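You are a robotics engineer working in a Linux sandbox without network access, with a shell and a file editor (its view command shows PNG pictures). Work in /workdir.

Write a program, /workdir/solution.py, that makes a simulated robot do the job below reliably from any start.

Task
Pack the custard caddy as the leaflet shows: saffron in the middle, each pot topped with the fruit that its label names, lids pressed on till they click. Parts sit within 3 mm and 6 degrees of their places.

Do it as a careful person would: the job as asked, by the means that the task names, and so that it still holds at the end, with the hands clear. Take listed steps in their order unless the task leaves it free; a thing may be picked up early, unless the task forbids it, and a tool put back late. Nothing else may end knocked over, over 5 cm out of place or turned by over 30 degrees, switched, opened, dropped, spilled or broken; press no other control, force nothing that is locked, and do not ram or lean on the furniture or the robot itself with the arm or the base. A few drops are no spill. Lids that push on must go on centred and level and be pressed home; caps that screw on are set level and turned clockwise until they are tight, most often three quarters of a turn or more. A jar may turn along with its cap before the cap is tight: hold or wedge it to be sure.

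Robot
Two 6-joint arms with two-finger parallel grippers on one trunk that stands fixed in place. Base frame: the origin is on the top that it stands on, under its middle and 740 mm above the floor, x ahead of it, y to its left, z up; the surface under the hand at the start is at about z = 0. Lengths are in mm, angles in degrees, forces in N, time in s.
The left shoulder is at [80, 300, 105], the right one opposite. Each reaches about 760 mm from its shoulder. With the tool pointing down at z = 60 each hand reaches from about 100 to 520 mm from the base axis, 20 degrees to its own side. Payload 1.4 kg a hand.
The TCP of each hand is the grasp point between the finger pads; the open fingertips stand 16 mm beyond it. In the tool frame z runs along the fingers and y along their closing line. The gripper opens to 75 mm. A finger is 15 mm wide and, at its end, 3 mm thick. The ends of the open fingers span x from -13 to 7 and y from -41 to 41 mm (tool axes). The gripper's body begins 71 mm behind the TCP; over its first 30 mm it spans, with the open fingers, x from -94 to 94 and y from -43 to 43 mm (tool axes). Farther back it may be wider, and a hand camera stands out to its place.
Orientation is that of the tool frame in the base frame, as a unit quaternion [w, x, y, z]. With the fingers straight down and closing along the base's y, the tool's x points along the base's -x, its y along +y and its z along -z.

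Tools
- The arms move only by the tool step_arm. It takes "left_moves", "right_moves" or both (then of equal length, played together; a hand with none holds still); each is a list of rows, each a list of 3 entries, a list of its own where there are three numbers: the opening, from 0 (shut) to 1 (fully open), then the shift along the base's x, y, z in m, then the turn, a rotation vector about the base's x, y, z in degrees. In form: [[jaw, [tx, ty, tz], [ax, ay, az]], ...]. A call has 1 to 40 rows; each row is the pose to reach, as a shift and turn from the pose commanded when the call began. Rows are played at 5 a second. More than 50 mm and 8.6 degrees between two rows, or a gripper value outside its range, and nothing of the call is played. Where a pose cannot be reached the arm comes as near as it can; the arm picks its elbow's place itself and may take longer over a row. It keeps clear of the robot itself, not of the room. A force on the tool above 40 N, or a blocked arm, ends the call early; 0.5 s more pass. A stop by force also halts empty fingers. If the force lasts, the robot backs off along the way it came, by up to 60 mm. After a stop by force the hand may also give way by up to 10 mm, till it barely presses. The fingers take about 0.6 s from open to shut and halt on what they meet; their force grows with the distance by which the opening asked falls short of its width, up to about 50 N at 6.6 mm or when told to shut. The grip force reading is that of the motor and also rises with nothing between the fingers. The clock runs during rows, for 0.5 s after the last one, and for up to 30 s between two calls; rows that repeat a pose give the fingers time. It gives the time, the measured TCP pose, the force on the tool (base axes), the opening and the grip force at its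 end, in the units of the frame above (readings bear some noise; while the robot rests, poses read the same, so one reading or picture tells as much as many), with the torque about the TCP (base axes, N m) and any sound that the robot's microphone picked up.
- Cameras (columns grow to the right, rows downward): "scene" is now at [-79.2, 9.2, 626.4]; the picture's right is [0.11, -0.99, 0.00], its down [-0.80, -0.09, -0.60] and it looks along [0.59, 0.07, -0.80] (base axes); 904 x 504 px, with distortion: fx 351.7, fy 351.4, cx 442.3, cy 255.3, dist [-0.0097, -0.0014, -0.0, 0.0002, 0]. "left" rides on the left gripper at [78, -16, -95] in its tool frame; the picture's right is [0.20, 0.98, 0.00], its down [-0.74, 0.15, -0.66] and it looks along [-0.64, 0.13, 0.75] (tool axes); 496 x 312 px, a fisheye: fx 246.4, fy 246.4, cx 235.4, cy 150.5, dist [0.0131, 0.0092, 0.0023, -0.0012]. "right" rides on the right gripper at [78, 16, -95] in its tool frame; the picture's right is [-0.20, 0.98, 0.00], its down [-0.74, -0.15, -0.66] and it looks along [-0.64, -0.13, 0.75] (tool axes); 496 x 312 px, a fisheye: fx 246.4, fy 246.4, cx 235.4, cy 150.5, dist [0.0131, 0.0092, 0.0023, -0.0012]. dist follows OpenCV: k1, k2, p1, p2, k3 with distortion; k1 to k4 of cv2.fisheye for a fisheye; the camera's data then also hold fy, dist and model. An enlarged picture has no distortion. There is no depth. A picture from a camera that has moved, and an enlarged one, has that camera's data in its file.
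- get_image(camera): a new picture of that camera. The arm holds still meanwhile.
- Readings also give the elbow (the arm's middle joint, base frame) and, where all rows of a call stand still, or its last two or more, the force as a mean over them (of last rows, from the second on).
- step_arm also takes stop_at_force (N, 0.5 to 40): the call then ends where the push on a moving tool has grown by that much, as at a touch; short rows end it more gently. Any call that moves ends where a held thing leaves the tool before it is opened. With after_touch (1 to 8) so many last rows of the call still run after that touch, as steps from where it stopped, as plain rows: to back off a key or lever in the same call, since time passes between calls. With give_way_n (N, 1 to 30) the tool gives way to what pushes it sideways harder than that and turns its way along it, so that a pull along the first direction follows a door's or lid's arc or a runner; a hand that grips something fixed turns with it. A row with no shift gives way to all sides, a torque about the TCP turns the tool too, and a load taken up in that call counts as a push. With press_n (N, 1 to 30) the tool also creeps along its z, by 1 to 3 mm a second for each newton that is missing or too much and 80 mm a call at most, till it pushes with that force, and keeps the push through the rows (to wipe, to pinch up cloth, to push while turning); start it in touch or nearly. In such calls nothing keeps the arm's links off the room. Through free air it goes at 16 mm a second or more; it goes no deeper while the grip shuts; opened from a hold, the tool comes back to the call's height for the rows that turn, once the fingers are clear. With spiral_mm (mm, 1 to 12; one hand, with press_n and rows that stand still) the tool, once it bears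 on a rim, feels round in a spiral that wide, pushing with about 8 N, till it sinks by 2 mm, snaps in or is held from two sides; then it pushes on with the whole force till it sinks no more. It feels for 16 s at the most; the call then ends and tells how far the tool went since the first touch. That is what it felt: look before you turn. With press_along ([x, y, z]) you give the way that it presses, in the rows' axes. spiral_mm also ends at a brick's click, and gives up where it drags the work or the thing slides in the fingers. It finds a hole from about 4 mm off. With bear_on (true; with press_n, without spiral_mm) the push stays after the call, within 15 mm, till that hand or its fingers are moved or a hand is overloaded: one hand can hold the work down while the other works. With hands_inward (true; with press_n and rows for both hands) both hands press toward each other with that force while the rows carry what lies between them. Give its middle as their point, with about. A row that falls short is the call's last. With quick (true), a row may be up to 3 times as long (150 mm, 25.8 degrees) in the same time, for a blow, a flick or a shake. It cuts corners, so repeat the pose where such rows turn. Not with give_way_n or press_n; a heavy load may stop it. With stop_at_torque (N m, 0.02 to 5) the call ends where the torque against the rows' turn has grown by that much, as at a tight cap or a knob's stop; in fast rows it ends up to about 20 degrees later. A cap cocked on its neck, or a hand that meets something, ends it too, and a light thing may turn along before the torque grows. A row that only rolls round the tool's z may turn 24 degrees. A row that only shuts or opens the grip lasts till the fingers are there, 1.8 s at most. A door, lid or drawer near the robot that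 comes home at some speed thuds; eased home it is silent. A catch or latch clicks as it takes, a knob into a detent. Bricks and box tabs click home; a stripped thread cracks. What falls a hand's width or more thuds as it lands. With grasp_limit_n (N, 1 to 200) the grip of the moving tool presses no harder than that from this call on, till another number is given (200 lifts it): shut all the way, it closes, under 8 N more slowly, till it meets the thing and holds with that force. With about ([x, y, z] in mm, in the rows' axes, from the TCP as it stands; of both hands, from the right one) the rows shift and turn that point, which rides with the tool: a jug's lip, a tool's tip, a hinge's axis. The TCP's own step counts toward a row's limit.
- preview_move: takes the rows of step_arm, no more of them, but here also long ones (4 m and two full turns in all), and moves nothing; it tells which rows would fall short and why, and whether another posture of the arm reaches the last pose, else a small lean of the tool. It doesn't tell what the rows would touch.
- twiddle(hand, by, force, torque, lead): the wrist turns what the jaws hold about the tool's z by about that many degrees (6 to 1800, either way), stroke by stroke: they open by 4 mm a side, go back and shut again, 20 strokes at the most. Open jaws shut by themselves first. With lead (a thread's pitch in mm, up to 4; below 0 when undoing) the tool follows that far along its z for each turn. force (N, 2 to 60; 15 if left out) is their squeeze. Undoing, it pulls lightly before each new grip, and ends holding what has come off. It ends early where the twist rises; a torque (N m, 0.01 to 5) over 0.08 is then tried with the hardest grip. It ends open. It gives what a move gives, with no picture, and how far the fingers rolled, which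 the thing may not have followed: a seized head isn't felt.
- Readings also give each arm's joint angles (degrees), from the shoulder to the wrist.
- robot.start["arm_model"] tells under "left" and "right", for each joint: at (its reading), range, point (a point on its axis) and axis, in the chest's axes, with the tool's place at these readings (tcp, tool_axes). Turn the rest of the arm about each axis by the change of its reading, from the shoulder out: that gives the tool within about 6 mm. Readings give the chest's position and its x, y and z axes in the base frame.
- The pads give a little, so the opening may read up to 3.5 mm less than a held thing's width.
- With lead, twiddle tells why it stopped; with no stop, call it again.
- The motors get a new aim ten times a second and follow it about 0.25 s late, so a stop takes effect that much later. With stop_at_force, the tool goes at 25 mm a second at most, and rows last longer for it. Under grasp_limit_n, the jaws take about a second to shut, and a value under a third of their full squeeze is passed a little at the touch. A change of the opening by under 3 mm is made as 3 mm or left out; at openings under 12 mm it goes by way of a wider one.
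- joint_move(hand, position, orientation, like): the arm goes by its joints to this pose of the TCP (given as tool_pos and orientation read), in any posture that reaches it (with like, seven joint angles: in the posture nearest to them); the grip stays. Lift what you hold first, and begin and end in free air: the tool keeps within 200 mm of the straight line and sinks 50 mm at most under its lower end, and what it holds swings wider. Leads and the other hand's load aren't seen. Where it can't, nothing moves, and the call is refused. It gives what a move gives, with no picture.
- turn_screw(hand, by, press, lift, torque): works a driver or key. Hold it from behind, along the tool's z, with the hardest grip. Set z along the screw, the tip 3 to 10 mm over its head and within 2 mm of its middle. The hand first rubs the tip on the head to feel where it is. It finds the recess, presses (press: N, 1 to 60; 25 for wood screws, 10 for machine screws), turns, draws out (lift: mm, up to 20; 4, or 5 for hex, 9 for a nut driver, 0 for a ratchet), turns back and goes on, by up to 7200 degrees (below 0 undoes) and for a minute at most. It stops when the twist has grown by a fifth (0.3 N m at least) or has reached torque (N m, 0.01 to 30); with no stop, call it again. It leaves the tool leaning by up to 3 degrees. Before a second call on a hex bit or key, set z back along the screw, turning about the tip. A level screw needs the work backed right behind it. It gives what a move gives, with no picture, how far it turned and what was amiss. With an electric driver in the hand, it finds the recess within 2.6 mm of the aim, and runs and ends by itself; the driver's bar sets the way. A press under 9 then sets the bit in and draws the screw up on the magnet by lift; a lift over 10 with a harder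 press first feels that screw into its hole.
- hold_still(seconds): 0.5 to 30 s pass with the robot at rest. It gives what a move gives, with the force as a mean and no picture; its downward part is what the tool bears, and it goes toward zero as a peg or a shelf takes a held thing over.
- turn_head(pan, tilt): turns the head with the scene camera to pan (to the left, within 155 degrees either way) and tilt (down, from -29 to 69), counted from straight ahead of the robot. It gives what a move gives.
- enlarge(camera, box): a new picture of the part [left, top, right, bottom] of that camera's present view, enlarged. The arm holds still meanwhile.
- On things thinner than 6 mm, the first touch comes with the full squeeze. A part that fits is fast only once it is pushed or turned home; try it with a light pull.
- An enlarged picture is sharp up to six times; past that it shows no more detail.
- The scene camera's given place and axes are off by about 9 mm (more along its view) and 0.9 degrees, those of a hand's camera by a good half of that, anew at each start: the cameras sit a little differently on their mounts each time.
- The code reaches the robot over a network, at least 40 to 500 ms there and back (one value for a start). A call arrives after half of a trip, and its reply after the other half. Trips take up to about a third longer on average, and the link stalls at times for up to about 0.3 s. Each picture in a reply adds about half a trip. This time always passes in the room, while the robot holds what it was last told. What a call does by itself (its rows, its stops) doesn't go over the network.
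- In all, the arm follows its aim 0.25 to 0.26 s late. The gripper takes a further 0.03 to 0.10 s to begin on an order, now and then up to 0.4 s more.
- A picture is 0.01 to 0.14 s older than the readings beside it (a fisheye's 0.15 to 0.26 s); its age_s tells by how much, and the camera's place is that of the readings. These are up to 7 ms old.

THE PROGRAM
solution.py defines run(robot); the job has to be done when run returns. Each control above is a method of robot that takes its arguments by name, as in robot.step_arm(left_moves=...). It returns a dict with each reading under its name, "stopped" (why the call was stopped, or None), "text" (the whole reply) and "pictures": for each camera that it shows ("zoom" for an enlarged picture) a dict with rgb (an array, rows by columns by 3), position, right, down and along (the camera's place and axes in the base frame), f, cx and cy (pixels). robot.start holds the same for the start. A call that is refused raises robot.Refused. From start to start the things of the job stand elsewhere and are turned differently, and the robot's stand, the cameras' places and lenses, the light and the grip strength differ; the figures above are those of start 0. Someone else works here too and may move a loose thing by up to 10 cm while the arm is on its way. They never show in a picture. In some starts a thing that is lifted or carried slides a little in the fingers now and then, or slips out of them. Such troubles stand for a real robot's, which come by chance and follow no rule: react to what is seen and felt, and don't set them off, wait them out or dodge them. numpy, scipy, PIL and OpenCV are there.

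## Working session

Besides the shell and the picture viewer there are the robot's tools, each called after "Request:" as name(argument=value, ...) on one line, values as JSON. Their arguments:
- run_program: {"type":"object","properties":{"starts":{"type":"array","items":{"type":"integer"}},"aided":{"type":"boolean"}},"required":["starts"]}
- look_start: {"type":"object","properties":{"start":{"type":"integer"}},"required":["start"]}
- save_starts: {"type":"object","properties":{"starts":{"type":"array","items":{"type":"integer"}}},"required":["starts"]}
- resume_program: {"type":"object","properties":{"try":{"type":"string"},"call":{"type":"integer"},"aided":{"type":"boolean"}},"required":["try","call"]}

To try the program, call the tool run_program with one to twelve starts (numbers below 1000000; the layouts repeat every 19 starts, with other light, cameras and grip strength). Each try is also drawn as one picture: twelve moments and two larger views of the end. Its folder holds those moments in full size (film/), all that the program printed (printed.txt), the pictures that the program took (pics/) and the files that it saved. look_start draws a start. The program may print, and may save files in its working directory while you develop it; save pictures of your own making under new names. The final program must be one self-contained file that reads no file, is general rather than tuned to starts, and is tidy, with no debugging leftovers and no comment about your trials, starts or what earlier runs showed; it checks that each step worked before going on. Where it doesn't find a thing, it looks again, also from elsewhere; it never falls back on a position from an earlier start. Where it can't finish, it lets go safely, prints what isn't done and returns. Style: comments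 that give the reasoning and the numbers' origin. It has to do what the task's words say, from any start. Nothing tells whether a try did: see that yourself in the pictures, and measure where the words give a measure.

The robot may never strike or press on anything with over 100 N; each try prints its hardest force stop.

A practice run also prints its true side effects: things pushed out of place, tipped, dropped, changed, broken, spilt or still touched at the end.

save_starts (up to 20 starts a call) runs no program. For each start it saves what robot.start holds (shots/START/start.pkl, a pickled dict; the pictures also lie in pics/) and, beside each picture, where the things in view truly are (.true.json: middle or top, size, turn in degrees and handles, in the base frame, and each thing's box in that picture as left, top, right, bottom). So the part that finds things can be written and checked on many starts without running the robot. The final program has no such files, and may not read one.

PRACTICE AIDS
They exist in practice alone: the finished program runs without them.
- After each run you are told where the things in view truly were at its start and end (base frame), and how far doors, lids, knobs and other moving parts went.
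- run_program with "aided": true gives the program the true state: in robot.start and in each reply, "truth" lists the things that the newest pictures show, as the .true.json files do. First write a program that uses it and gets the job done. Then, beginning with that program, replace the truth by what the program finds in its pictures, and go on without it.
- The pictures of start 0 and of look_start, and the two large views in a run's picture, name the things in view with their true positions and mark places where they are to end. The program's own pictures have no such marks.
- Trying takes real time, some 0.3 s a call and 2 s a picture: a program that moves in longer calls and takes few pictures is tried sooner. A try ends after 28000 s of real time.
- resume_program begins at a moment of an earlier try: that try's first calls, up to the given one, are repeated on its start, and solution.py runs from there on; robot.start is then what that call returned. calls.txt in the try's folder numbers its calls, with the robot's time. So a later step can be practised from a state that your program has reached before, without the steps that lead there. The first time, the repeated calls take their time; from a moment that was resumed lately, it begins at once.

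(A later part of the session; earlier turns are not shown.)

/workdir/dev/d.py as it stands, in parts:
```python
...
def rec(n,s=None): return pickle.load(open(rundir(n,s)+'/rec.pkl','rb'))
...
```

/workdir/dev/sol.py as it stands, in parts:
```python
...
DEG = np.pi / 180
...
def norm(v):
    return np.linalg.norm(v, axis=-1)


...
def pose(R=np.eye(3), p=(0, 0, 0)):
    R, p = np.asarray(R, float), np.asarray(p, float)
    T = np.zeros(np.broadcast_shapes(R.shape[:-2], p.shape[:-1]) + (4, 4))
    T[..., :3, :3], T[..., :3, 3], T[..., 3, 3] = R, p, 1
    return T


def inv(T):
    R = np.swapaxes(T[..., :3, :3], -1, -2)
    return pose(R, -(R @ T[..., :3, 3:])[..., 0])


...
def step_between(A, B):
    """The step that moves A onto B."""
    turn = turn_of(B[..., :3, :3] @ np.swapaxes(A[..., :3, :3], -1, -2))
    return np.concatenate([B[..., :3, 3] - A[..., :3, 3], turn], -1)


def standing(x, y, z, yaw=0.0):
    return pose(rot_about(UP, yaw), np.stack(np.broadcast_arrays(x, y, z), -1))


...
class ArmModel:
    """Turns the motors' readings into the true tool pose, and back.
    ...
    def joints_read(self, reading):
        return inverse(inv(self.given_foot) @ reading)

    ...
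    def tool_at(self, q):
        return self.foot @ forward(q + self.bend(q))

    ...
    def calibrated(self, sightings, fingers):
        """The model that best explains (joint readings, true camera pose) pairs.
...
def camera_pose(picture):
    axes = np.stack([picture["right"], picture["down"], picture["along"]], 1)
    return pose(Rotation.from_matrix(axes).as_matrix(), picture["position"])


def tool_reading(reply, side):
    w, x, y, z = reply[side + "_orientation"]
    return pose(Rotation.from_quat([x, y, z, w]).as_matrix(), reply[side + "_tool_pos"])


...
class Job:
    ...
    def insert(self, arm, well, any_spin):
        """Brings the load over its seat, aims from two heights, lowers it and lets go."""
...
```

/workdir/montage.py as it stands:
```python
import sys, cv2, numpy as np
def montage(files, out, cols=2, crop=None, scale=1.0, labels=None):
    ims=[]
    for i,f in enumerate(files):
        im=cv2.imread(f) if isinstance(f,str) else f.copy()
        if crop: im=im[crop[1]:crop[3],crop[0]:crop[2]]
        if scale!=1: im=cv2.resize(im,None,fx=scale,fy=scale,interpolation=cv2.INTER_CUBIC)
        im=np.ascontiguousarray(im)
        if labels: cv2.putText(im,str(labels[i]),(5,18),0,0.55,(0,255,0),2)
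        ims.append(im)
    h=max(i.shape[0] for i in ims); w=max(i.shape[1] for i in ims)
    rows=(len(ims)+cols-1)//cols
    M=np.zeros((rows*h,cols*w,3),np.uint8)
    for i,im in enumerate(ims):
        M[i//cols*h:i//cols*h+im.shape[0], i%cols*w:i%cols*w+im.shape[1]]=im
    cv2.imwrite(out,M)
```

```bash
cd /workdir && cat dev/trace.py dev/rp.py dev/rec.py dev/mont.py dev/pr3.py dev/ed.py; ls dev runs
```

```text
exec(open('/workdir/dev/rec.py').read())
import traceback as _tb
np.set_printoptions(suppress=True,linewidth=200,precision=1)
_L=[];_F=open('trace.txt','w');_S={}
_NM={'pot':'custard pot','lid':'dome lid','tin':'saffron tin','banana':'banana slice','grape':'seedless grape','strawberry':'ripe strawberry','apple':'apple piece','lemon':'lemon wedge'}
def _st(A,B):
    s=step_between(A,B);return '%s %s'%(s[:3].round(1),(s[3:]/DEG).round(1))
def _snap(tag,v,shape,T):
    im=np.clip(v.rgb[...,::-1]*min(2.5,130/max(v.rgb.mean(),1)),0,255).astype(np.uint8).copy()
    rows=shape.edges(place_of(inv(T),v.eye));P=v.project(place_of(T,rows[:,:3]))
    for p,o in zip(P,v.shows(P)):
        if abs(p).max()<5000: cv2.circle(im,(int(p[0]*8),int(p[1]*8)),10,(0,255,0) if o else (255,0,0),-1,cv2.LINE_AA,3)
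    cv2.imwrite('dbg_%04d_%s.jpg'%(_S['R'].n,tag),im)
def log(tag,*a):
    R=_S['R'];t=''
    if tag=='plan' or tag=='TROUBLE': _save()
    if tag in('caddy','inspect','in hand','placed'):
        v,shape,f,T=a[:4];m=pose(p=shape.solid.middle)
        t='%s sc %.2f sh %.2f d %s tilt %.0f'%(shape.name,f.score,f.shown,_st(T@m,f.pose@m),tilt_of(f.pose)/DEG);_snap(tag.replace(' ','')+'_'+shape.name,v,a[4] if len(a)>4 else shape,f.pose)
        if tag in('in hand','placed'): t+=' '+_S['slid']
        _L.append((tag,R.n,shape.name,dict(camera=v.camera,f=v.f,centre=v.centre,hidden=np.packbits(v.hidden),guess=T,pose=f.pose,score=f.score)))
        if tag=='placed' and R.truth:
            c=[x for x in R.truth if x['name']=='custard caddy'];k=[x for x in R.truth if x['name']==_NM[shape.name]]
            if k:
                x=min(k,key=lambda x:norm(np.array(x['centre'])-(f.pose@m)[:3,3]));t+=' TRUE tilt %s z %s'%(x['tilt'],x['foot_top_z'])
                if c: t+=' local %s'%place_of(inv(standing(*c[0]['centre'][:2],0,c[0]['yaw']*DEG)@pose(p=(0,2.5,0))),x['centre'])+' yaw %.0f'%((x['yaw']-c[0]['yaw']+180)%360-180)+' seen %s yaw %.0f'%(place_of(inv(_S['job'].caddy.pose),(f.pose@m)[:3,3]),yaw_of(inv(_S['job'].caddy.pose)@f.pose)/DEG)
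    elif tag=='survey': t=' '.join('%s%s'%(x.shape.name[:3],x.middle.round().astype(int).tolist()) for x in [a[0].caddy]+a[0].loose).replace(', ',',')
    elif tag=='calibrated': t='%s fingers %.2f resid %s'%(a[0].side,a[1].score,np.array([norm(step_between(c,a[0].model.tool_at(q)@a[0].model.mount)[:3]) for q,c in a[2]]).round(1))
    elif tag=='opened':
        if a[0]>-1.2: return
        t='%.1f'%a[0]
    elif tag=='slid':
        _S['slid']='(%.2f %.2f)'%a;return
    elif tag=='way':
        if a[0]>8: return
        t='%.1f'%a[0]
    elif tag=='plan': t='%s %s cost %.1f %s final %s lean %.0f at %s'%(a[0].name,a[1],a[2].cost,a[2].arm.side,(a[2].goal.final,a[2].goal.any_spin,HOLDS[a[0]].index(a[2].hold)),180-tilt_of(a[2].grip)/DEG,a[3].middle.round())
    elif tag in('before grip','above','down'):
        r=a[0].reply;t='%s F %s w %.1f %s %s'%(_st(a[1],a[0].tool),r[a[0].side+'_force'],a[0].opening,a[2] if tag!='before grip' else '',r['stopped'] or '')
        t+=' '+' '.join(l for l in r['text'].splitlines() if 'sound' in l.lower() or 'click' in l.lower() or 'hear' in l.lower() or 'reach' in l.lower())
    elif tag=='slip': t='%s at %s: %s'%(a[1].thing.shape.name,a[1].thing.middle.round(),a[0].reply['stopped'])
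    elif tag=='gripped': t='w %.1f f %.1f'%(a[0].opening,a[0].reply[a[0].side+'_finger_force'])
    else: t=' '.join(str(x) for x in a)
    print(R.n,tag,t,file=_F,flush=True)
_SH={x.name:x for x in (POT,LID,TIN,BANANA,GRAPE,STRAWBERRY,APPLE,LEMON,Board,Leaflet,Post,Plate,Caddy)}
def _save():
    j=_S['job'];f=lambda L:[(t.shape.name,t.pose) for t in L]
    if j.caddy is not None: _pk.dump(dict(start=_S['R'].start,caddy=j.caddy.pose,fixed=f(j.fixed),loose=f(j.loose),packed=[(p.name,w,t.pose) for (p,w),t in j.packed.items()],head=j.head.camera,arms=[(a.model.errors,a.lead,a.jaw,a.calibrated) for a in j.arms]),open('state_%04d.pkl'%_S['R'].n,'wb'))
def _load(R,fn,n):
    d=_pk.load(open(fn,'rb'));now=R.start;R.start=d['start'];j=Job(R);f=lambda L:[Thing(_SH[n],T) for n,T in L];R.n=n
    j.caddy=Thing(Caddy,d['caddy']);j.fixed=f(d['fixed']);j.loose=f(d['loose']);j.packed={(_SH[p],w):Thing(_SH[p],T) for p,w,T in d['packed']}
    j.head=Head.__new__(Head);j.head.lens=Lens(R,'scene');j.head.camera=d['head'];j.head.calibrated=True
    r=R.hold_still(seconds=0.5)
    for a,(e,lead,jaw,c) in zip(j.arms,d['arms']):
        a.model=ArmModel(a.side,a.model.given_mount,e);a.lead,a.jaw,a.calibrated=lead,jaw,c;a.note(r)
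    return j
_RESUME=None
def _experiment(job):
    try: job.pack_all();job.clear_hands()
    except Trouble as t: log('TROUBLE',t);job.work()
def run(robot):
    R=_S['R']=Rec(robot);t0=_tm.time();c0=_tm.process_time();job=_S['job']=_load(R,*_RESUME) if _RESUME else Job(R)
    try: _experiment(job) if _RESUME else job.work()
    except (Exception,KeyboardInterrupt): print(_tb.format_exc()[-300:]);print(_tb.format_exc(),file=_F)
    finally:
        R.dump(L=_L,models={a.side:(a.model.given_mount,a.model.errors) for a in job.arms});print('calls',R.n,'real %.0f cpu %.0f'%(_tm.time()-t0,_tm.process_time()-c0));_F.flush()
from d import *
import sol
PARTS={p.name:p for p in (POT,LID,TIN,BANANA,GRAPE,STRAWBERRY,APPLE,LEMON)}
def entries(n,s,tag=None,name=None):
    d=rundir(n,s);r=pickle.load(open(d+'/rec.pkl','rb'));out=[];off=next(p['n']-i-1 for i,l in enumerate(r['log']) for p in l[2]['pictures'].values())
    for t,k,nm,e in r['L']:
        if (tag is None or t in tag) and (name is None or nm==name):
            v=mkview(d,k,e['camera'],e['f'],e['centre']);v.hidden=np.unpackbits(e['hidden'])[:v.hidden.size].reshape(v.hidden.shape).copy()
            out.append(dict(e,tag=t,n=k,name=nm,view=v,reply=r['log'][k-1-off][2]))
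    return out,r
def st(A,B):
    s=step_between(A,B);return '%s %s'%(s[:3].round(1),(s[3:]/DEG).round(1))
SH={x.name:x for x in (POT,LID,TIN,BANANA,GRAPE,STRAWBERRY,APPLE,LEMON,Board,Leaflet,Post,Plate,Caddy)}
class FakeRobot:
    def __init__(s,start): s.start=start
def job_at(n,s,k):
    d=pickle.load(open(rundir(n,s)+'/state_%04d.pkl'%k,'rb'));j=Job(FakeRobot(d['start']));f=lambda L:[Thing(SH[n],T) for n,T in L]
    j.caddy=Thing(Caddy,d['caddy']);j.fixed=f(d['fixed']);j.loose=f(d['loose']);j.packed={(SH[p],w):Thing(SH[p],T) for p,w,T in d['packed']}
    for a,(e,lead,jaw,c) in zip(j.arms,d['arms']): a.model=ArmModel(a.side,a.model.given_mount,e);a.lead,a.jaw,a.calibrated=lead,jaw,c
    return j
"""dev recorder: exec'd into the solution namespace by experiments"""
import pickle as _pk, time as _tm, sys as _sys
class Rec:
    def __init__(s,robot):
        s._r=robot;s.start=robot.start;s.Refused=robot.Refused;s.log=[];s.n=0;s.cap=1050;s.truth=robot.start.get('truth')
    def __getattr__(s,name):
        f=getattr(s._r,name)
        def g(**kw):
            s.n+=1
            if s.n>s.cap: raise KeyboardInterrupt('call cap')
            r=f(**kw)
            if r.get('truth'): s.truth=r['truth']
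            q={k:v for k,v in r.items() if k!='pictures'}
            q['pictures']={c:{**{k:v for k,v in p.items() if k!='rgb'},'n':s.n} for c,p in (r.get('pictures') or {}).items()}
            for p in (r.get('pictures') or {}).values(): p['n']=s.n
            s.log.append((name,kw,q));return r
        return g
    def dump(s,**extra):
        _pk.dump(dict(start=s.start,log=s.log,**extra),open('rec.pkl','wb'))
import sys,glob;sys.path.insert(0,'/workdir');import cv2,numpy as np
from montage import montage
d=sorted(glob.glob(f'/workdir/runs/{int(sys.argv[1]):03d}_start{sys.argv[2]}'))[0];lo,hi=int(sys.argv[3]),int(sys.argv[4]);pat=sys.argv[5] if len(sys.argv)>5 else '';sz=int(sys.argv[6]) if len(sys.argv)>6 else 300
import re
fs=[f for f in sorted(glob.glob(d+'/dbg_*.jpg')) if lo<=int(f.split('dbg_')[1][:4])<=hi and re.search(pat,f.split('dbg_')[1])]
ims=[cv2.putText(cv2.resize(cv2.imread(f),(sz,sz),interpolation=cv2.INTER_AREA),f.split('dbg_')[1][:-4],(3,14),0,.5,(255,255,0),1) for f in fs]
montage(ims,'/workdir/tmp/m0.png',min(len(ims),1800//sz));print(len(ims))
from rp import *
import sys
NM={'pot':'custard pot','lid':'dome lid','tin':'saffron tin','banana':'banana slice','grape':'seedless grape','strawberry':'ripe strawberry','apple':'apple piece'}
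def go(run,s,lo,hi,side):
    r=rec(run,s);gm,e=r['models'][side];m=ArmModel(side,gm,e);L={k:(t,nm,e) for t,k,nm,e in r['L']};grasp=None;caddy=None
    for k in range(1,hi+1):
        name,kw,q=r['log'][k-1]
        if name=='step_arm' and side+'_tool_pos' in q: qq=m.joints_read(tool_reading(q,side))
        if k in L:
            t,nm,e=L[k];tool=e['camera']@inv(m.mount)
            if t=='caddy': caddy=e['pose']
            if t=='in hand': grasp=inv(tool)@e['pose'];part=PARTS[nm]
        elif name=='step_arm' and k>=lo: tool=m.tool_at(qq)
        if k>=lo and grasp is not None and q.get('truth'):
            p=place_of(tool@grasp,part.solid.middle);loc=place_of(inv(caddy),p);w=np.sign(loc[:2])*50;est=p-place_of(caddy,np.r_[w,0])
            th=[x for x in q['truth'] if x['name']==NM[part.name]];po=[x for x in q['truth'] if x['name']=='custard pot']
            if th and po:
                c=np.array(th[0]['centre']);po=min(po,key=lambda x:norm(np.array(x['centre'])-c));tr=c-np.r_[po['centre'][:2],0]
                print(k,name,L.get(k,('',))[0],'est',est.round(1),'true',tr,'diff',(tr-est).round(1),'q',(qq/DEG).round(2))
a=sys.argv;np.set_printoptions(precision=2,suppress=True,linewidth=200);go(int(a[1]),int(a[2]),int(a[3]),int(a[4]),a[5])
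def sub(fn,a,b,n=1):
    fn='/workdir/src/'+fn if '/' not in fn else fn
    s=open(fn).read();assert a in s,(fn,a[:70]);open(fn,'w').write(s.replace(a,b,n))
def between(fn,a,b,new):
    """replace from the start of a up to (not including) b"""
    fn='/workdir/src/'+fn if '/' not in fn else fn
    s=open(fn).read();i=s.index(a);j=s.index(b,i+1) if b else len(s);open(fn,'w').write(s[:i]+new+s[j:])
dev:
__pycache__
bundle.py
c1.py
cad1.py
cad2.py
cad3.py
cal0.py
d.py
ed.py
eng0.py
fing0.py
fing1.py
fing2.py
fm1.py
fm2.py
fm3.py
fm4.py
fr1.py
fr2.py
fr3.py
hough.py
kin0.py
kin1.py
lib0.py
mont.py
pl1.py
pr1.py
pr2.py
pr3.py
pr4.py
rec.py
rect.py
rp.py
sh1.py
sh2.py
sh3.py
sh4.py
sol.py
sv.py
sv2.py
sv3.py
sv4.py
sv5.py
sv6.py
t1.py
tmpv.py
trace.py
v1.py
v2.py
x.py

runs:
002_start0
004_start13
005_start0
006_start0
006_start8
007_start0
008_start0
009_start0
010_start0
011_start11
012_start100
012_start101
012_start102
012_start103
012_start104
012_start95
012_start96
012_start97
012_start98
012_start99
013_start105
013_start106
013_start107
013_start108
013_start109
013_start110
013_start111
013_start112
013_start113
014_start0
015_start0
015_start1
015_start2
015_start3
015_start5
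015_start7
016_start0
017_start0
017_start3
018_start0
018_start3
019_start3
019_start7
020_start3
020_start8
021_start3
022_start3
023_start3
023_start8
024_start3
025_start0
025_start13
025_start3
025_start8
026_start13
027_start1
027_start2
027_start3
027_start4
027_start6
027_start8
```

```bash
cd /workdir && cat dev/d.py && cat > tmp/q1.py <<'E'
import sys;sys.path.insert(0,'dev')
from rp import *
np.set_printoptions(precision=2,suppress=True,linewidth=200)
for s in (2,3):
  r=rec(27,s)
  for side in ('left','right'):
    gm,e=r['models'][side];m=ArmModel(side,gm,e);last=None;rows=[]
    for name,kw,q in r['log']:
        if side+'_tool_pos' in q: last=q
        if name=='enlarge' and kw['camera']==side:
            M=inv(tool_reading(last,side))@camera_pose(q['pictures']['zoom'])
            d=step_between(gm,M);T=camera_pose(q['pictures']['zoom'])@inv(gm);d2=step_between(tool_reading(last,side),T)
            rows.append(np.r_[d[:3],d[3:]/DEG,d2[:3],m.joints_read(tool_reading(last,side))/DEG])
    rows=np.array(rows);print(s,side,len(rows),'mean',rows[:,:9].mean(0),'std',rows[:,:9].std(0))
    if s==2 and side=='left': print(rows[:22])
print({k:v for k,v in q.items() if k not in('truth','text')})
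E
python3 tmp/q1.py
```

```text
import os;os.environ['OMP_NUM_THREADS']=os.environ['OPENBLAS_NUM_THREADS']='1'
import sys,pickle,glob,time,json
sys.path[:0]=['/workdir/dev','/workdir']
from sol import *
from montage import montage
np.set_printoptions(suppress=True,linewidth=170,precision=3)
def rundir(n,s=None): return sorted(glob.glob(f'/workdir/runs/{n:03d}_start{"*" if s is None else s}'))[0]
def rec(n,s=None): return pickle.load(open(rundir(n,s)+'/rec.pkl','rb'))
import functools
@functools.lru_cache(None)
def picmap(d):
    log=pickle.load(open(d+'/rec.pkl','rb'))['log'];ns=[p['n'] for l in log for p in l[2]['pictures'].values()]
    fs=[f for f in sorted(glob.glob(d+'/pics/*.png'),key=lambda f:int(f.split('/')[-1].split('_')[0])) if '/000_' not in f]
    if len(fs)!=len(ns): print('picmap',len(fs),len(ns));fs=fs[-len(ns):]
    return dict(zip(ns,fs))
def rgb(d,n): return cv2.imread(picmap(d)[n])[...,::-1].copy()
def mkview(d,n,camera,f,centre,hidden=None):
    v=View({'rgb':rgb(d,n),'f':f,'cx':centre[0],'cy':centre[1]},camera)
    if hidden is not None: v.hidden=hidden.copy()
    return v
def draw(v,shape=None,T=None,scale=1,col=(0,255,0),im=None,gain=1):
    if im is None:
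        im=cv2.resize(np.clip(v.rgb[...,::-1]*float(gain),0,255).astype(np.uint8),None,fx=scale,fy=scale,interpolation=cv2.INTER_AREA if scale<1 else cv2.INTER_CUBIC)
    if shape is not None:
        rows=shape.edges(place_of(inv(T),v.eye));P=v.project(place_of(T,rows[:,:3]));ok=v.shows(P)
        for p,o in zip((P+.5)*scale-.5,ok):
            if abs(p).max()<5000: cv2.circle(im,(int(p[0]*8),int(p[1]*8)),8,col if o else (255,0,0),-1,cv2.LINE_AA,3)
    return im
2 left 60 mean [-0.34 -0.64 -0.27 -0.1   0.06 -0.02 -0.34 -0.23  0.24] std [0.27 0.59 0.19 0.06 0.05 0.07 0.52 0.49 0.25]
[[ -0.72  -0.05  -0.31  -0.11   0.02  -0.01   0.19   0.22   0.7   20.53 -24.88 -10.18  79.85   0.19   0.28]
 [ -0.83  -0.95  -0.36  -0.07   0.02  -0.06  -1.1   -0.31  -0.01 -47.49 -10.13  25.44  52.68   9.75  72.1 ]
 [ -0.38   0.03  -0.24  -0.13   0.16   0.05  -0.05   0.21  -0.08 -34.75   9.02   2.59  60.55 -32.98 -87.2 ]
 [ -0.28  -0.63  -0.15   0.01   0.07  -0.02  -0.53  -0.3   -0.2  -68.05  12.63   2.22  78.74  22.84   5.23]
 [ -0.35   0.17  -0.54  -0.08   0.13   0.01  -0.15   0.41   0.24 -59.03   7.12   4.54  56.27   1.51 -97.9 ]
 [ -0.4   -0.81   0.04  -0.11   0.13  -0.02  -0.12  -0.64   0.08 -36.45  13.21  -4.19  80.55 -25.03  -9.41]
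 [ -1.36  -1.2   -0.3   -0.11   0.19  -0.11  -1.32   0.01  -0.27 -33.    -2.75  20.05  51.82  -5.74 107.3 ]
 [ -0.79  -1.1   -0.5   -0.06   0.07  -0.04  -1.22  -0.07  -0.14 -57.8    0.67  13.46  64.28  24.32  67.31]
 [ -0.    -0.34  -0.2   -0.13   0.05  -0.06  -0.09   0.05   0.17 -43.32   4.64   6.13  66.95 -20.68 -40.53]
 [ -0.44  -0.13  -0.17  -0.08   0.11  -0.     0.23  -0.     0.12   3.75  -1.79  14.31  58.48  -2.28   5.69]
 [ -0.47  -0.36  -0.45  -0.04   0.11  -0.12   0.14  -0.15   0.38   3.08   3.21  19.59  48.58  -1.     5.13]
 [ -0.4   -0.16  -0.32  -0.08   0.03  -0.02   0.23  -0.02   0.4    3.36   8.86  23.38  38.31  -1.     5.16]
 [  0.01  -0.16  -0.29  -0.06  -0.01   0.02  -0.1   -0.09   0.3    3.73   7.5   15.98  48.24  -0.99   5.31]
 [ -0.04  -0.78  -0.26  -0.13   0.04  -0.06  -0.45  -0.21   0.21 -46.84  41.2  -31.53  60.6   -2.15   4.56]
 [ -0.04  -0.78  -0.26  -0.13   0.04  -0.06  -0.45  -0.2    0.21 -46.84  41.2  -31.53  60.6   -2.15   4.56]
 [ -0.13  -0.96  -0.14  -0.04   0.02   0.03  -0.7   -0.61   0.15 -47.15  40.51 -27.45  56.42  -1.87   4.34]
 [ -0.13  -0.96  -0.14  -0.05   0.03   0.03  -0.69  -0.59   0.14 -47.15  40.51 -27.45  56.42  -1.87   4.34]
 [ -0.22  -1.26  -0.14  -0.2   -0.    -0.04  -0.61  -0.64   0.26 -47.13  41.59 -34.61  61.82  -1.95   4.12]
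 [ -0.25  -2.06  -0.55  -0.21  -0.13  -0.    -1.26  -1.18   0.91 -47.13  41.59 -34.61  61.82  -1.95   4.12]
 [ -0.31  -0.69  -0.21  -0.08   0.01  -0.12   0.19  -0.4    0.27  -6.55 -10.12  19.09  68.08   1.02  -4.47]
 [ -0.32  -0.26  -0.17  -0.12   0.06   0.03   0.17  -0.15   0.17  -6.12  -6.15  26.49  58.26  -2.28  10.53]
 [ -0.04  -0.65  -0.31  -0.12   0.03  -0.    -0.2   -0.41   0.3   -6.    -1.46  32.67  47.41  -2.87  10.48]]
2 right 105 mean [ 0.05 -0.22  0.19  0.03 -0.01 -0.02  0.08  0.18 -0.17] std [0.33 0.31 0.23 0.05 0.05 0.05 0.34 0.31 0.22]
3 left 86 mean [-0.25 -0.31 -0.06  0.02  0.04  0.01 -0.27  0.09  0.  ] std [0.38 0.55 0.23 0.06 0.08 0.04 0.67 0.4  0.31]
3 right 73 mean [ 0.22 -0.19  0.04  0.07 -0.11  0.02  0.19  0.25  0.14] std [0.32 0.45 0.23 0.07 0.08 0.07 0.39 0.46 0.31]
{'stopped': None, 't': 843.3, 'left_tool_pos': [257.0, 374.4, 330.4], 'left_orientation': [0.371, -0.159, 0.912, 0.066], 'left_force': [0.4, 0.7, -0.1], 'left_wrist_torque': [-0.04, -0.01, -0.01], 'left_gripper_width': 33.5, 'left_finger_force': 0.0, 'left_joint angles': [-21.0, -25.2, 0.0, 80.3, 80.6, 89.3, -0.9], 'left_elbow': [-26.1, 267.0, 344.1], 'right_tool_pos': [259.6, -370.8, 333.1], 'right_orientation': [0.377, 0.156, 0.911, -0.064], 'right_force': [0.4, 0.7, 0.4], 'right_wrist_torque': [-0.01, 0.0, 0.03], 'right_gripper_width': 0.8, 'right_finger_force': 0.1, 'right_joint angles': [-19.7, -25.2, 0.0, 80.0, 80.2, 89.7, -0.1], 'right_elbow': [-27.2, -269.1, 344.0], "right joints allow a turn about the tool's z of": [130.0, -130.0], 'chest position': [0.2, -0.1, 105.1], 'chest axes': [[1.0, 0.0, 0.0], [0.0, 1.0, 0.0], [0.0, 0.0, 1.0]], 'head pan, tilt': [0.0, 56.0], 'pictures': {}}
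```

```bash
cd /workdir && cat > tmp/q2.py <<'E'
import sys;sys.path.insert(0,'dev')
from rp import *
np.set_printoptions(precision=2,suppress=True,linewidth=200)
for s in (2,3):
  r=rec(27,s);L={k:(t,nm,e) for t,k,nm,e in r['L']}
  for side in ('left','right'):
    gm,e=r['models'][side];m=ArmModel(side,gm,e);last=None;rows=[];cad=None
    for k,(name,kw,q) in enumerate(r['log'],1):
        if side+'_tool_pos' in q: last=q
        for x in q.get('truth') or []:
            if x['name']=='custard caddy': cad=x
        if name=='enlarge' and kw['camera']==side and k in L and L[k][0]=='caddy':
            E=L[k][2];C=standing(*cad['centre'][:2],0,cad['yaw']*DEG)@pose(p=(0,2.5,0))
            true=C@inv(E['pose'])@E['camera']
            ja=np.array(last[side+'_joint angles'])
            qp=m.joints_read(camera_pose(q['pictures']['zoom'])@inv(gm));qs=m.joints_read(tool_reading(last,side))
            rows.append((true,qp,qs,ja,E['score'],norm(E['camera'][:3,3]-E['pose'][:3,3])))
    ja=np.array([x[3] for x in rows]);qs=np.array([x[2] for x in rows])/DEG
    J=np.stack([-ja[:,0] if side=='left' else ja[:,0],-ja[:,1]*-1,0*ja[:,0],0*ja[:,0],0*ja[:,0],0*ja[:,0]],1)
    A=np.c_[ja,np.ones(len(ja))];co=np.linalg.lstsq(np.delete(A,2,1),qs,rcond=None)[0]
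    co[:6]=np.round(co[:6]);co[6]=(qs-np.delete(ja,2,1)@co[:6]).mean(0);qj=np.delete(A,2,1)@co
    print(s,side,len(rows),'joint vs step',(qj-qs).std(0),'joint vs pic',(qj-np.array([x[1] for x in rows])/DEG).std(0))
    for nm,Q in (('pic',[x[1] for x in rows]),('step',[x[2] for x in rows]),('joint',qj*DEG),('mean s+p',[(x[1]+x[2])/2 for x in rows]),('mean3',[(x[1]+x[2]+j*DEG)/3 for x,j in zip(rows,qj)])):
        mm=m.calibrated([(q,x[0]) for q,x in zip(Q,rows)],None)
        # residual at a point 130 mm ahead of the camera (about the TCP)
        P=pose(p=inv(mm.mount)[:3,3])
        res=np.array([step_between(x[0]@P,mm.tool_at(q)@mm.mount@P) for q,x in zip(Q,rows)])
        print('   ',nm,res[:,:3].std(0),(res[:,3:]/DEG).std(0),'med',np.median(norm(res[:,:3])).round(2))
E
python3 tmp/q2.py
```

```text
2 left 24 joint vs step [0.04 0.05 0.08 0.08 0.07 0.06] joint vs pic [0.09 0.11 0.17 0.11 0.08 0.1 ]
    pic [0.41 0.43 0.24] [0.1  0.12 0.11] med 0.51
    step [0.51 0.46 0.32] [0.1  0.14 0.14] med 0.66
    joint [0.55 0.47 0.37] [0.11 0.12 0.14] med 0.69
    mean s+p [0.45 0.43 0.26] [0.1  0.13 0.12] med 0.58
    mean3 [0.48 0.43 0.28] [0.1  0.12 0.12] med 0.57
2 right 40 joint vs step [0.05 0.05 0.06 0.08 0.06 0.06] joint vs pic [0.05 0.08 0.1  0.06 0.03 0.05]
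    pic [0.53 0.56 0.26] [0.07 0.09 0.12] med 0.69
    step [0.56 0.51 0.21] [0.09 0.1  0.13] med 0.62
    joint [0.6  0.58 0.31] [0.08 0.1  0.12] med 0.69
    mean s+p [0.54 0.53 0.21] [0.07 0.09 0.12] med 0.64
    mean3 [0.55 0.54 0.21] [0.07 0.09 0.12] med 0.66
3 left 32 joint vs step [0.05 0.08 0.11 0.1  0.06 0.05] joint vs pic [0.07 0.1  0.15 0.05 0.03 0.07]
    pic [0.52 0.51 0.32] [0.06 0.09 0.1 ] med 0.73
    step [0.51 0.6  0.35] [0.08 0.09 0.1 ] med 0.66
    joint [0.52 0.53 0.38] [0.07 0.1  0.1 ] med 0.77
    mean s+p [0.51 0.55 0.31] [0.07 0.08 0.1 ] med 0.7
    mean3 [0.5  0.53 0.31] [0.07 0.09 0.1 ] med 0.71
3 right 28 joint vs step [0.04 0.05 0.08 0.06 0.06 0.05] joint vs pic [0.08 0.11 0.2  0.14 0.1  0.07]
    pic [0.35 0.37 0.22] [0.07 0.05 0.1 ] med 0.47
    step [0.35 0.43 0.29] [0.07 0.08 0.11] med 0.54
    joint [0.41 0.47 0.31] [0.07 0.07 0.12] med 0.6
    mean s+p [0.34 0.38 0.22] [0.07 0.06 0.1 ] med 0.47
    mean3 [0.35 0.4  0.23] [0.07 0.06 0.1 ] med 0.52
```

```bash
cd /workdir && cat > tmp/q3.py <<'E'
import sys;sys.path.insert(0,'dev')
from rp import *
np.set_printoptions(precision=2,suppress=True,linewidth=200)
XX=[];YY=[]
for s in (2,3,4,6,8):
  r=rec(27,s);L={k:(t,nm,e) for t,k,nm,e in r['L']}
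  for side in ('left','right'):
    gm,e=r['models'][side];m=ArmModel(side,gm,e);last=None;rows=[];cad=None
    for k,(name,kw,q) in enumerate(r['log'],1):
        if side+'_tool_pos' in q: last=q;kl=k
        for x in q.get('truth') or []:
            if x['name']=='custard caddy': cad=x
        if name=='enlarge' and kw['camera']==side and k in L and L[k][0]=='caddy':
            E=L[k][2];C=standing(*cad['centre'][:2],0,cad['yaw']*DEG)@pose(p=(0,2.5,0))
            true=C@inv(E['pose'])@E['camera']
            qp=m.joints_read(camera_pose(q['pictures']['zoom'])@inv(gm));qs=m.joints_read(tool_reading(last,side))
            rows.append((true,qp,qs,k,k-kl))
    if len(rows)<12: continue
    mm=m.calibrated([((x[1]+x[2])/2,x[0]) for x in rows],None);P=pose(p=inv(mm.mount)[:3,3])
    D=np.array([(mm.tool_at(x[1])-mm.tool_at(x[2]))[:3,3] for x in rows]);R=np.array([(x[0]@P-mm.tool_at(x[2])@mm.mount@P)[:3,3] for x in rows])
    for x,d,rr in zip(rows,D,R):
        if norm(d)>1.2: print(s,side,x[3],x[4],'pic-step',d,'true-step',rr)
    XX.append(D-D.mean(0));YY.append(R-R.mean(0))
X_=np.vstack(XX);Y_=np.vstack(YY);print((X_*Y_).sum(0)/(X_*X_).sum(0),X_.std(0),Y_.std(0))
E
python3 tmp/q3.py
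cat > tmp/q4.py <<'E'
import sys;sys.path.insert(0,'dev')
from rp import *
np.set_printoptions(precision=2,suppress=True,linewidth=200)
r=rec(27,2);side='left';gm,e=r['models'][side];m=ArmModel(side,gm,e)
for k,(name,kw,q) in enumerate(r['log'],1):
    if 40<k<200:
        if name=='enlarge' and kw['camera']==side: T=camera_pose(q['pictures']['zoom'])@inv(gm);x='pic '
        elif side+'_moves' in kw: T=tool_reading(q,side);x='step'
        else: continue
        qq=m.joints_read(T)/DEG
        if abs(qq[0]+47)<1: print(k,x,T[:3,3],qq,q.get('t'),q.get(side+'_joint angles'),q['pictures'].get('zoom',{}).get('age_s'))
E
python3 tmp/q4.py
```

```text
2 left 31 1 pic-step [-1.35 -0.01 -0.27] true-step [-0.98 -0.77 -0.21]
2 left 33 1 pic-step [-1.25 -0.09 -0.18] true-step [-0.51  0.28 -0.18]
2 left 125 2 pic-step [-1.18 -0.69  0.26] true-step [-1.27 -0.69  0.2 ]
2 left 181 2 pic-step [-1.34 -1.5   0.5 ] true-step [-0.98 -0.85  0.82]
2 left 184 2 pic-step [-0.78 -0.94  0.35] true-step [-0.92 -0.56  0.41]
2 right 328 1 pic-step [ 0.69 -0.29 -1.03] true-step [-0.26  0.19  0.08]
3 left 18 1 pic-step [-1.36  0.43 -0.69] true-step [-0.45  0.32 -0.43]
3 left 26 1 pic-step [-1.51  0.2   0.28] true-step [-0.78 -0.71  0.18]
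3 left 28 1 pic-step [-1.27  0.83 -0.58] true-step [-0.42  0.53 -0.27]
3 left 193 2 pic-step [-1.61  1.02 -0.19] true-step [-0.98  0.73  0.04]
3 left 196 2 pic-step [-1.78  0.69 -0.36] true-step [-1.4   0.33 -0.42]
3 left 203 1 pic-step [-1.56  0.5  -0.09] true-step [-1.5  -0.37  0.05]
3 right 315 2 pic-step [0.63 1.02 0.5 ] true-step [0.29 0.31 0.43]
3 right 322 1 pic-step [0.58 1.11 0.39] true-step [-0.68  1.33  0.18]
3 right 414 2 pic-step [-0.04  1.22  0.3 ] true-step [0.22 0.75 0.35]
4 left 103 2 pic-step [-0.9  -0.83  0.3 ] true-step [-1.   -0.51  0.44]
4 right 49 1 pic-step [-1.42 -0.55 -0.76] true-step [-0.74  0.18 -0.12]
4 right 55 1 pic-step [-1.02 -1.12 -0.87] true-step [-0.18 -0.56 -0.37]
4 right 57 1 pic-step [-0.81 -0.96 -0.43] true-step [-0.55 -0.01 -0.11]
4 right 291 2 pic-step [-0.78 -1.33 -0.12] true-step [-0.13 -0.9  -0.02]
4 right 294 2 pic-step [-0.4  -1.28 -0.13] true-step [-0.71 -0.44 -0.23]
4 right 304 1 pic-step [-0.35 -1.16 -0.33] true-step [ 0.26 -1.26 -0.41]
4 right 307 1 pic-step [-0.58 -1.09 -0.47] true-step [ 0.15 -0.94 -0.4 ]
4 right 310 1 pic-step [-0.42 -1.17 -0.15] true-step [-0.33 -0.47  0.02]
8 left 18 1 pic-step [-1.67  0.3  -0.37] true-step [-0.34  0.79 -0.22]
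8 left 22 1 pic-step [0.67 0.95 0.54] true-step [ 0.34 -0.72 -0.54]
8 left 25 1 pic-step [-1.39 -0.09  0.13] true-step [-0.8  -0.47  0.31]
8 left 32 1 pic-step [-1.05 -0.48 -0.35] true-step [-0.02  0.12 -0.24]
8 left 34 1 pic-step [-1.29  0.59 -0.38] true-step [-1.58 -1.03 -0.4 ]
8 left 105 2 pic-step [-0.92 -1.07  0.14] true-step [-0.18  0.04  0.11]
8 left 164 2 pic-step [-1.33 -1.31  0.11] true-step [-0.44 -0.29  0.15]
8 left 232 2 pic-step [-1.61  1.31 -0.21] true-step [-0.22  1.3   0.13]
8 left 235 2 pic-step [-1.35  1.44 -0.47] true-step [-0.14  1.33 -0.75]
8 left 238 1 pic-step [-1.32  0.99 -0.05] true-step [-0.35  0.49 -0.18]
8 left 242 1 pic-step [-1.56  0.77 -0.1 ] true-step [-0.41  0.34 -0.41]
8 left 245 1 pic-step [-1.41  0.94 -0.01] true-step [-0.59  0.34 -0.2 ]
8 left 250 1 pic-step [-1.41  0.99  0.06] true-step [-0.98 -0.22 -0.31]
8 left 253 1 pic-step [-1.22  1.22  0.19] true-step [-0.9  -0.28 -0.14]
[0.56 0.47 0.58] [0.43 0.46 0.25] [0.51 0.52 0.3 ]
98 step [390.  -55.9  80.5] [-46.84  41.2  -31.53  60.6   -2.15   4.56] 183.7 [46.8, 41.2, 0.0, 58.6, 60.5, 87.9, -4.5] None
99 pic  [389.55 -56.11  80.71] [-46.94  41.2  -31.58  60.68  -1.99   4.42] None None 0.211
100 pic  [389.55 -56.1   80.71] [-46.94  41.2  -31.58  60.68  -1.99   4.41] None None 0.184
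101 step [389.6 -58.4  68.3] [-47.15  40.51 -27.45  56.42  -1.87   4.34] 185.7 [47.1, 40.5, 0.0, 62.7, 56.3, 88.1, -4.4] None
102 pic  [388.9  -59.01  68.45] [-47.28  40.52 -27.52  56.48  -1.78   4.24] None None 0.209
103 pic  [388.91 -58.99  68.44] [-47.28  40.52 -27.52  56.49  -1.77   4.24] None None 0.202
104 step [390.5 -58.1  70.4] [-47.11  40.74 -28.35  57.16  -1.6    4.01] 187.7 [47.1, 40.7, 0.0, 61.6, 57.2, 88.4, -4.0] None
105 step [391.1 -59.6  70.6] [-47.1   41.08 -28.93  57.33  -1.8    3.88] 188.8 [47.1, 41.1, 0.0, 61.0, 57.3, 88.2, -4.0] None
106 step [389.4 -59.5  69.5] [-47.26  41.03 -28.64  57.35  -1.78   4.09] 190.0 [47.3, 41.0, 0.0, 61.4, 57.3, 88.2, -4.1] None
107 step [389.4 -60.5  49.8] [-47.36  41.19 -24.42  52.86  -1.71   4.01] 191.8 [47.4, 41.3, 0.0, 65.5, 52.9, 88.3, -4.1] None
108 step [389.3 -60.5  49.7] [-47.37  41.17 -24.37  52.82  -1.71   4.  ] 193.2 [47.4, 41.3, 0.0, 65.5, 52.9, 88.3, -4.1] None
109 step [392.7 -62.1  92.2] [-47.13  41.59 -34.61  61.82  -1.95   4.12] 195.4 [47.2, 41.5, 0.0, 55.5, 61.7, 88.2, -4.0] None
110 pic  [392.09 -62.74  92.46] [-47.31  41.6  -34.68  61.86  -1.69   3.92] None None 0.183
111 pic  [391.44 -63.28  93.11] [-47.41  41.43 -34.52  61.74  -1.65   3.86] None None 0.213
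```

```bash
cd /workdir && cat > tmp/q5.py <<'E'
import sys;sys.path.insert(0,'dev')
from rp import *
np.set_printoptions(precision=2,suppress=True,linewidth=200)
D=[];J=[]
for s in (2,3,4,6,8):
  r=rec(27,s)
  for side in ('left','right'):
    gm,e=r['models'][side];prev=None;last=None
    for k,(name,kw,q) in enumerate(r['log'],1):
        if name=='enlarge' and kw['camera']==side:
            T=camera_pose(q['pictures']['zoom'])@inv(gm)
            if prev is not None:
                d=(T-prev)[:3,3];D.append(norm(d))
                if norm(d)>0.4: print(s,side,k,d,'first-step',(prev-last)[:3,3],'last move',(np.array(lk[side+'_moves'][-1][1])*1000).round(0),len(lk[side+'_moves']))
            prev=T
        elif side+'_moves' in kw:
            prev=None;last=tool_reading(q,side);lk=kw
D=np.array(D);print(len(D),np.percentile(D,[50,75,90,95]))
E
python3 tmp/q5.py
```

```text
2 left 111 [-0.65 -0.54  0.64] first-step [-0.61 -0.64  0.26] last move [ 2.  1. 43.] 8
2 left 125 [ 0.93  0.53 -0.01] first-step [-2.08 -1.19  0.31] last move [-0.  0. -6.] 2
2 left 184 [-0.25 -0.45 -0.1 ] first-step [-0.5  -0.45  0.48] last move [ 1.  1. -8.] 4
2 left 198 [ 0.6   0.58 -0.2 ] first-step [-0.47 -0.52  0.32] last move [ 2. -1. 48.] 8
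2 right 71 [-0.01  0.18 -0.41] first-step [0.19 0.47 0.04] last move [ 47. -37. -21.] 17
2 right 329 [-0.38  0.4  -0.14] first-step [ 0.7  -0.3  -1.06] last move [  5.   6. -53.] 4
6 left 175 [-0.24 -0.43 -0.11] first-step [ 0.19  0.23 -0.38] last move [-66. -71. -39.] 8
8 left 161 [0.8  0.89 0.23] first-step [-0.47 -0.12 -0.08] last move [   1. -322.   -2.] 21
8 left 164 [-0.46 -0.48  0.29] first-step [-0.86 -0.79 -0.13] last move [ -3.  -3. -12.] 3
8 left 183 [-0.06  0.05 -0.45] first-step [-0.42 -0.5  -0.21] last move [ -7. -25. -25.] 4
8 right 146 [ 0.36 -0.59 -0.31] first-step [ 0.29 -0.16  0.22] last move [ 3. -1. 49.] 8
155 [0.01 0.11 0.3  0.51]
```

```bash
cd /workdir && grep -n "banana\|gripped\|down\|before grip" runs/027_start8/trace.txt | sed -n '14,60p' | cut -c1-210
```

```text
84:177 gripped w 55.0 f 19.3
91:189 down [-0.2 -0.1  1.6] [-0.2 -0.4  0.2] F [2.0, -1.4, 1.3] w 55.0   
98:201 before grip [-0.7 -0.9 -3.4] [ 0.3  0.6 -0.1] F [-1.0, 1.7, 0.2] w 74.9   
99:202 gripped w 55.4 f 18.5
106:212 down [0.8 1.2 2.2] [ 0.1 -0.1 -0.2] F [0.9, -2.0, 3.2] w 55.4   
109:216 plan banana banana cost 10.5 left final (True, True, 0) lean 15 at [254. 210.  13.]
110:218 inspect banana sc 0.90 sh 1.00 d [-0.7  1.   1.5] [-0.3  0.3 -0.2] tilt 27
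111:220 inspect banana sc 0.82 sh 1.00 d [ 1.1 -0.9 -0.6] [-0.2  0.1 -0.1] tilt 27
112:225 inspect banana sc 0.70 sh 1.00 d [ 0.7 -0.  -0.3] [0.4 0.9 0.2] tilt 26
113:225 before grip [-2.1 -0.  -0.5] [-0.4 -0.7 -0.2] F [0.2, 0.0, 0.3] w 49.1   
114:226 gripped w 24.2 f 4.2
115:228 in hand banana sc 0.58 sh 0.61 d [-0.1 -0.3 -0.3] [ 0.  -1.1  0. ] tilt 27 (0.58 0.59)
116:231 in hand banana sc 0.58 sh 0.64 d [ 0.2  0.1 -0.2] [ 0.1  0.7 -0. ] tilt 1 (0.58 0.60)
118:234 in hand banana sc 0.59 sh 0.60 d [ 0.2  0.2 -0.2] [0.5 0.5 0. ] tilt 1 (0.59 0.61)
124:250 down [-1.2  0.7 -1.2] [0.2 0.2 0.1] F [1.3, -0.8, -0.1] w 24.2 4.5  
126:254 placed banana sc 0.78 sh 0.93 d [-1.8  1.   0. ] [0.8 0.4 0. ] tilt 1 (0.78 0.80) TRUE tilt 0 z [55.0, 71.0] local [48.9 50.7 63. ] yaw 107 seen [48.3 51.  63.2] yaw -155
127:254 plan banana banana cost 11.6 left final (True, True, 3) lean 30 at [431.  17.  64.]
128:256 inspect banana sc 0.77 sh 1.00 d [-0.5 -1.7  0.2] [-0.5 -0.5 -0. ] tilt 0
129:259 inspect banana sc 0.83 sh 1.00 d [-0.7 -0.3  0. ] [-0.2  0.2  0. ] tilt 0
131:262 inspect banana sc 0.74 sh 1.00 d [0.4 1.9 0.4] [ 0.3  0.  -0. ] tilt 0
132:266 inspect banana sc 0.81 sh 1.00 d [ 0.1 -0.1 -0. ] [-0.   0.3  0. ] tilt 0
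133:266 before grip [-0.6  0.3  2. ] [ 0.1 -0.2  0.1] F [-2.7, -1.4, 2.0] w 36.7   
134:267 gripped w 24.6 f 3.5
135:269 in hand banana sc 0.74 sh 0.73 d [0.7 0.7 1. ] [ 0.5  0.1 -0. ] tilt 1 (0.74 0.73)
136:271 in hand banana sc 0.80 sh 0.74 d [0.4 0.9 1. ] [-0.   0.2 -0. ] tilt 1 (0.80 0.80)
138:274 in hand banana sc 0.80 sh 0.73 d [0.4 0.8 1. ] [-0.1  0.2  0. ] tilt 0 (0.80 0.80)
142:280 down [ 0.4 -0.7  0.2] [ 0.1  0.  -0. ] F [-1.3, -0.5, -1.0] w 24.6 1.5  
144:284 placed banana sc 0.79 sh 1.00 d [2.3 0.5 0.2] [0. 0. 0.] tilt 0 (0.79 0.81) TRUE tilt 0 z [55.0, 71.0] local [52.9 49.6 63. ] yaw 121 seen [52.3 50.5 63.4] yaw -140
145:284 plan banana banana cost 12.4 right final (True, True, 2) lean 30 at [436.  14.  63.]
146:286 inspect banana sc 0.84 sh 1.00 d [-1.4  1.   0.2] [-0.5 -0.6  0. ] tilt 1
147:288 inspect banana sc 0.78 sh 1.00 d [ 0.7 -1.   0.1] [0.8 0.3 0. ] tilt 0
148:290 inspect banana sc 0.85 sh 1.00 d [-1.2  0.9  0.1] [-0.5 -0.1 -0. ] tilt 1
150:293 inspect banana sc 0.86 sh 1.00 d [ 1.9 -1.5 -0. ] [0.4 0.4 0. ] tilt 0
151:301 inspect banana sc 0.89 sh 1.00 d [-1.2  1.7 -0.2] [-0.3  0.1 -0. ] tilt 0
152:310 inspect banana sc 0.89 sh 1.00 d [-1.   0.8 -0.5] [-0.1  0.2 -0. ] tilt 0
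153:320 inspect banana sc 0.88 sh 1.00 d [-1.   0.5 -0.6] [-0.1  0.2 -0. ] tilt 1
154:330 inspect banana sc 0.87 sh 1.00 d [-1.2  0.  -0.6] [-0.2  0.2 -0. ] tilt 1
155:330 before grip [3.  0.5 2.4] [ 0.4 -0.7 -0. ] F [2.2, -4.9, 12.1] w 37.8   
156:331 gripped w 37.8 f 2.0
157:332 TROUBLE the fingers missed the banana
159:343 plan banana banana cost 12.9 left final (True, True, 4) lean 22 at [430.  18.  62.]
160:346 inspect banana sc 0.21 sh 1.00 d [2.7 0.5 0.1] [-0.1  0.1  0. ] tilt 1
161:346 TROUBLE the banana isn't where it was
163:357 TROUBLE no banana is in sight
165:366 TROUBLE no banana is in sight
167:375 TROUBLE no banana is in sight
```

```bash
cd /workdir && grep -H "placed" runs/02[4-7]_*/trace.txt | grep -v "placed pot\|placed tin\|placed lid" | sed -e 's/runs.//; s/.trace.txt//; s/ sh .* TRUE//' | cut -c1-170; grep -H "TROUBLE" runs/027_*/trace.txt | sed -e 's/runs.//; s/.trace.txt//' | cut -c1-150
```

```text
025_start0:244 placed apple sc 0.80 tilt 0 z [55.0, 77.0] local [-50.8  49.9  66. ] yaw 0 seen [-51.4  50.3  66. ] yaw 1
025_start0:277 placed strawberry sc 0.73 tilt 0 z [55.0, 84.0] local [-50.2 -47.9  69. ] yaw 93 seen [-49.2 -46.8  69.3] yaw 89
025_start0:302 placed strawberry sc 0.75 tilt 0 z [55.0, 84.0] local [-49.9 -49.9  69. ] yaw 93 seen [-49.1 -49.2  69.4] yaw 89
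025_start0:331 placed banana sc 0.72 tilt 0 z [55.0, 71.0] local [50.7 46.  63. ] yaw -23 seen [50.9 47.3 63.2] yaw 170
025_start0:373 placed banana sc 0.81 tilt 0 z [55.0, 71.0] local [48.9 44.8 63. ] yaw 17 seen [48.8 45.7 63.1] yaw -150
025_start0:411 placed banana sc 0.83 tilt 0 z [55.0, 71.0] local [54.3 49.6 63. ] yaw -51 seen [54.3 50.1 63.4] yaw 139
025_start0:450 placed banana sc 0.81 tilt 0 z [55.0, 71.0] local [50.3 49.  63. ] yaw -21 seen [50.3 49.5 63.2] yaw 170
025_start0:480 placed grape sc 0.79 tilt 0 z [55.0, 77.0] local [ 48.3 -51.3  66. ] yaw 116 seen [ 49.5 -50.7  66.3] yaw -63
025_start13:283 placed apple sc 0.83 tilt 0 z [55.0, 77.0] local [-50.9  51.5  66. ] yaw 0 seen [-51.4  51.1  66. ] yaw 0
025_start13:324 placed strawberry sc 0.82 tilt 0 z [55.0, 84.0] local [-48.2 -50.8  69. ] yaw -141 seen [-48.7 -50.4  69.3] yaw 89
025_start13:357 placed banana sc 0.77 tilt 0 z [55.0, 71.0] local [51.6 52.2 63. ] yaw 149 seen [51.  51.6 63.3] yaw 55
025_start13:389 placed grape sc 0.85 tilt 0 z [55.0, 77.0] local [ 51.3 -50.4  66. ] yaw 112 seen [ 50.8 -50.3  66.2] yaw 106
025_start3:242 placed apple sc 0.34 tilt 19 z [52.0, 87.0] local [-37.2  66.9  69. ] yaw -7 seen [-48.3  45.   62.1] yaw -8
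025_start8:246 placed banana sc 0.68 tilt 0 z [55.0, 71.0] local [50.9 49.6 63. ] yaw -17 seen [49.5 49.7 63.2] yaw 80
025_start8:279 placed grape sc 0.93 tilt 0 z [55.0, 77.0] local [ 49.2 -49.4  66. ] yaw 121 seen [ 49.5 -49.4  66.2] yaw 124
025_start8:304 placed apple sc 0.20 tilt 1 z [89.0, 111.0] local [-50.1  49.4 100. ] yaw 0 seen [-47.1  50.7  66. ] yaw 3
027_start2:238 placed apple sc 0.87 tilt 0 z [55.0, 77.0] local [-49.1  51.4  66. ] yaw -1 seen [-49.4  51.5  66. ] yaw -1
027_start2:267 placed strawberry sc 0.70 tilt 0 z [55.0, 84.0] local [-51.8 -49.6  69. ] yaw 90 seen [-49.7 -49.6  69.3] yaw 90
027_start2:292 placed banana sc 0.79 tilt 0 z [55.0, 71.0] local [51.9 49.6 63. ] yaw -133 seen [51.5 50.1 63.3] yaw 40
027_start2:324 placed grape sc 0.71 tilt 76 z [48.0, 84.0] local [ 58.3 -43.5  66. ] yaw -37 seen [ 57.3 -42.7  68.7] yaw 141
027_start2:352 placed grape sc 0.67 tilt 74 z [47.0, 84.0] local [ 48.2 -51.3  66. ] yaw -20 seen [ 49.1 -51.5  66.2] yaw 159
027_start3:234 placed apple sc 0.87 tilt 0 z [55.0, 77.0] local [-49.9  48.6  66. ] yaw 0 seen [-50.5  49.4  66. ] yaw -1
027_start3:263 placed strawberry sc 0.76 tilt 0 z [55.0, 84.0] local [-48.2 -51.3  69. ] yaw -44 seen [-50.7 -50.1  69.3] yaw 82
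027_start3:290 placed banana sc 0.82 tilt 0 z [55.0, 71.0] local [50.1 49.4 63. ] yaw 157 seen [49.8 49.5 63.2] yaw 60
027_start3:332 placed grape sc 0.88 tilt 0 z [55.0, 77.0] local [ 50.8 -47.6  66. ] yaw -109 seen [ 50.4 -48.4  66.2] yaw -104
027_start4:240 placed banana sc 0.75 tilt 0 z [55.0, 71.0] local [50.2 53.2 63. ] yaw -14 seen [49.4 52.9 63.3] yaw 40
027_start4:266 placed banana sc 0.75 tilt 0 z [55.0, 71.0] local [51.3 50.3 63. ] yaw 16 seen [50.2 50.1 63.2] yaw 70
027_start4:311 placed strawberry sc 0.74 tilt 0 z [55.0, 84.0] local [-49.6 -50.2  69. ] yaw 92 seen [-49.4 -50.7  69.3] yaw 85
027_start4:335 placed grape sc 0.86 tilt 0 z [55.0, 77.0] local [ 51.5 -49.9  66. ] yaw -109 seen [ 51.  -50.   66.2] yaw -112
027_start6:231 placed banana sc 0.65 tilt 180 z [55.0, 71.0] local [49.6 48.6 63. ] yaw -121 seen [49.8 48.7 63.2] yaw -15
027_start6:259 placed strawberry sc 0.74 tilt 0 z [55.0, 84.0] local [-51.3 -50.4  69. ] yaw 99 seen [-50.  -50.1  69.4] yaw 91
027_start6:284 placed grape sc 0.96 tilt 0 z [55.0, 77.0] local [ 50.2 -51.   66. ] yaw -72 seen [ 50.5 -50.3  66.3] yaw 116
027_start8:254 placed banana sc 0.78 tilt 0 z [55.0, 71.0] local [48.9 50.7 63. ] yaw 107 seen [48.3 51.  63.2] yaw -155
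027_start8:284 placed banana sc 0.79 tilt 0 z [55.0, 71.0] local [52.9 49.6 63. ] yaw 121 seen [52.3 50.5 63.4] yaw -140
027_start1:61 TROUBLE the tin isn't where it was
027_start1:109 TROUBLE the pot isn't where it was
027_start1:174 TROUBLE the pot isn't in its place
027_start1:209 TROUBLE the pot doesn't sit in the fingers as it should
027_start1:255 TROUBLE the caddy isn't where it was
027_start1:268 TROUBLE the pot isn't where it was
027_start3:115 TROUBLE the pot isn't where it was
027_start4:335 TROUBLE the apple can't be gripped
027_start4:346 TROUBLE the apple can't be gripped
027_start4:355 TROUBLE the apple can't be gripped
027_start4:364 TROUBLE the apple can't be gripped
027_start4:373 TROUBLE the apple can't be gripped
027_start4:382 TROUBLE the apple can't be gripped
027_start6:284 TROUBLE the apple can't be gripped
027_start6:295 TROUBLE the apple can't be gripped
027_start6:304 TROUBLE the apple can't be gripped
027_start6:313 TROUBLE the apple can't be gripped
027_start6:322 TROUBLE the apple can't be gripped
027_start6:331 TROUBLE the apple can't be gripped
027_start8:108 TROUBLE the pot can't be put there from this grip
027_start8:332 TROUBLE the fingers missed the banana
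027_start8:346 TROUBLE the banana isn't where it was
027_start8:357 TROUBLE no banana is in sight
027_start8:366 TROUBLE no banana is in sight
027_start8:375 TROUBLE no banana is in sight
```

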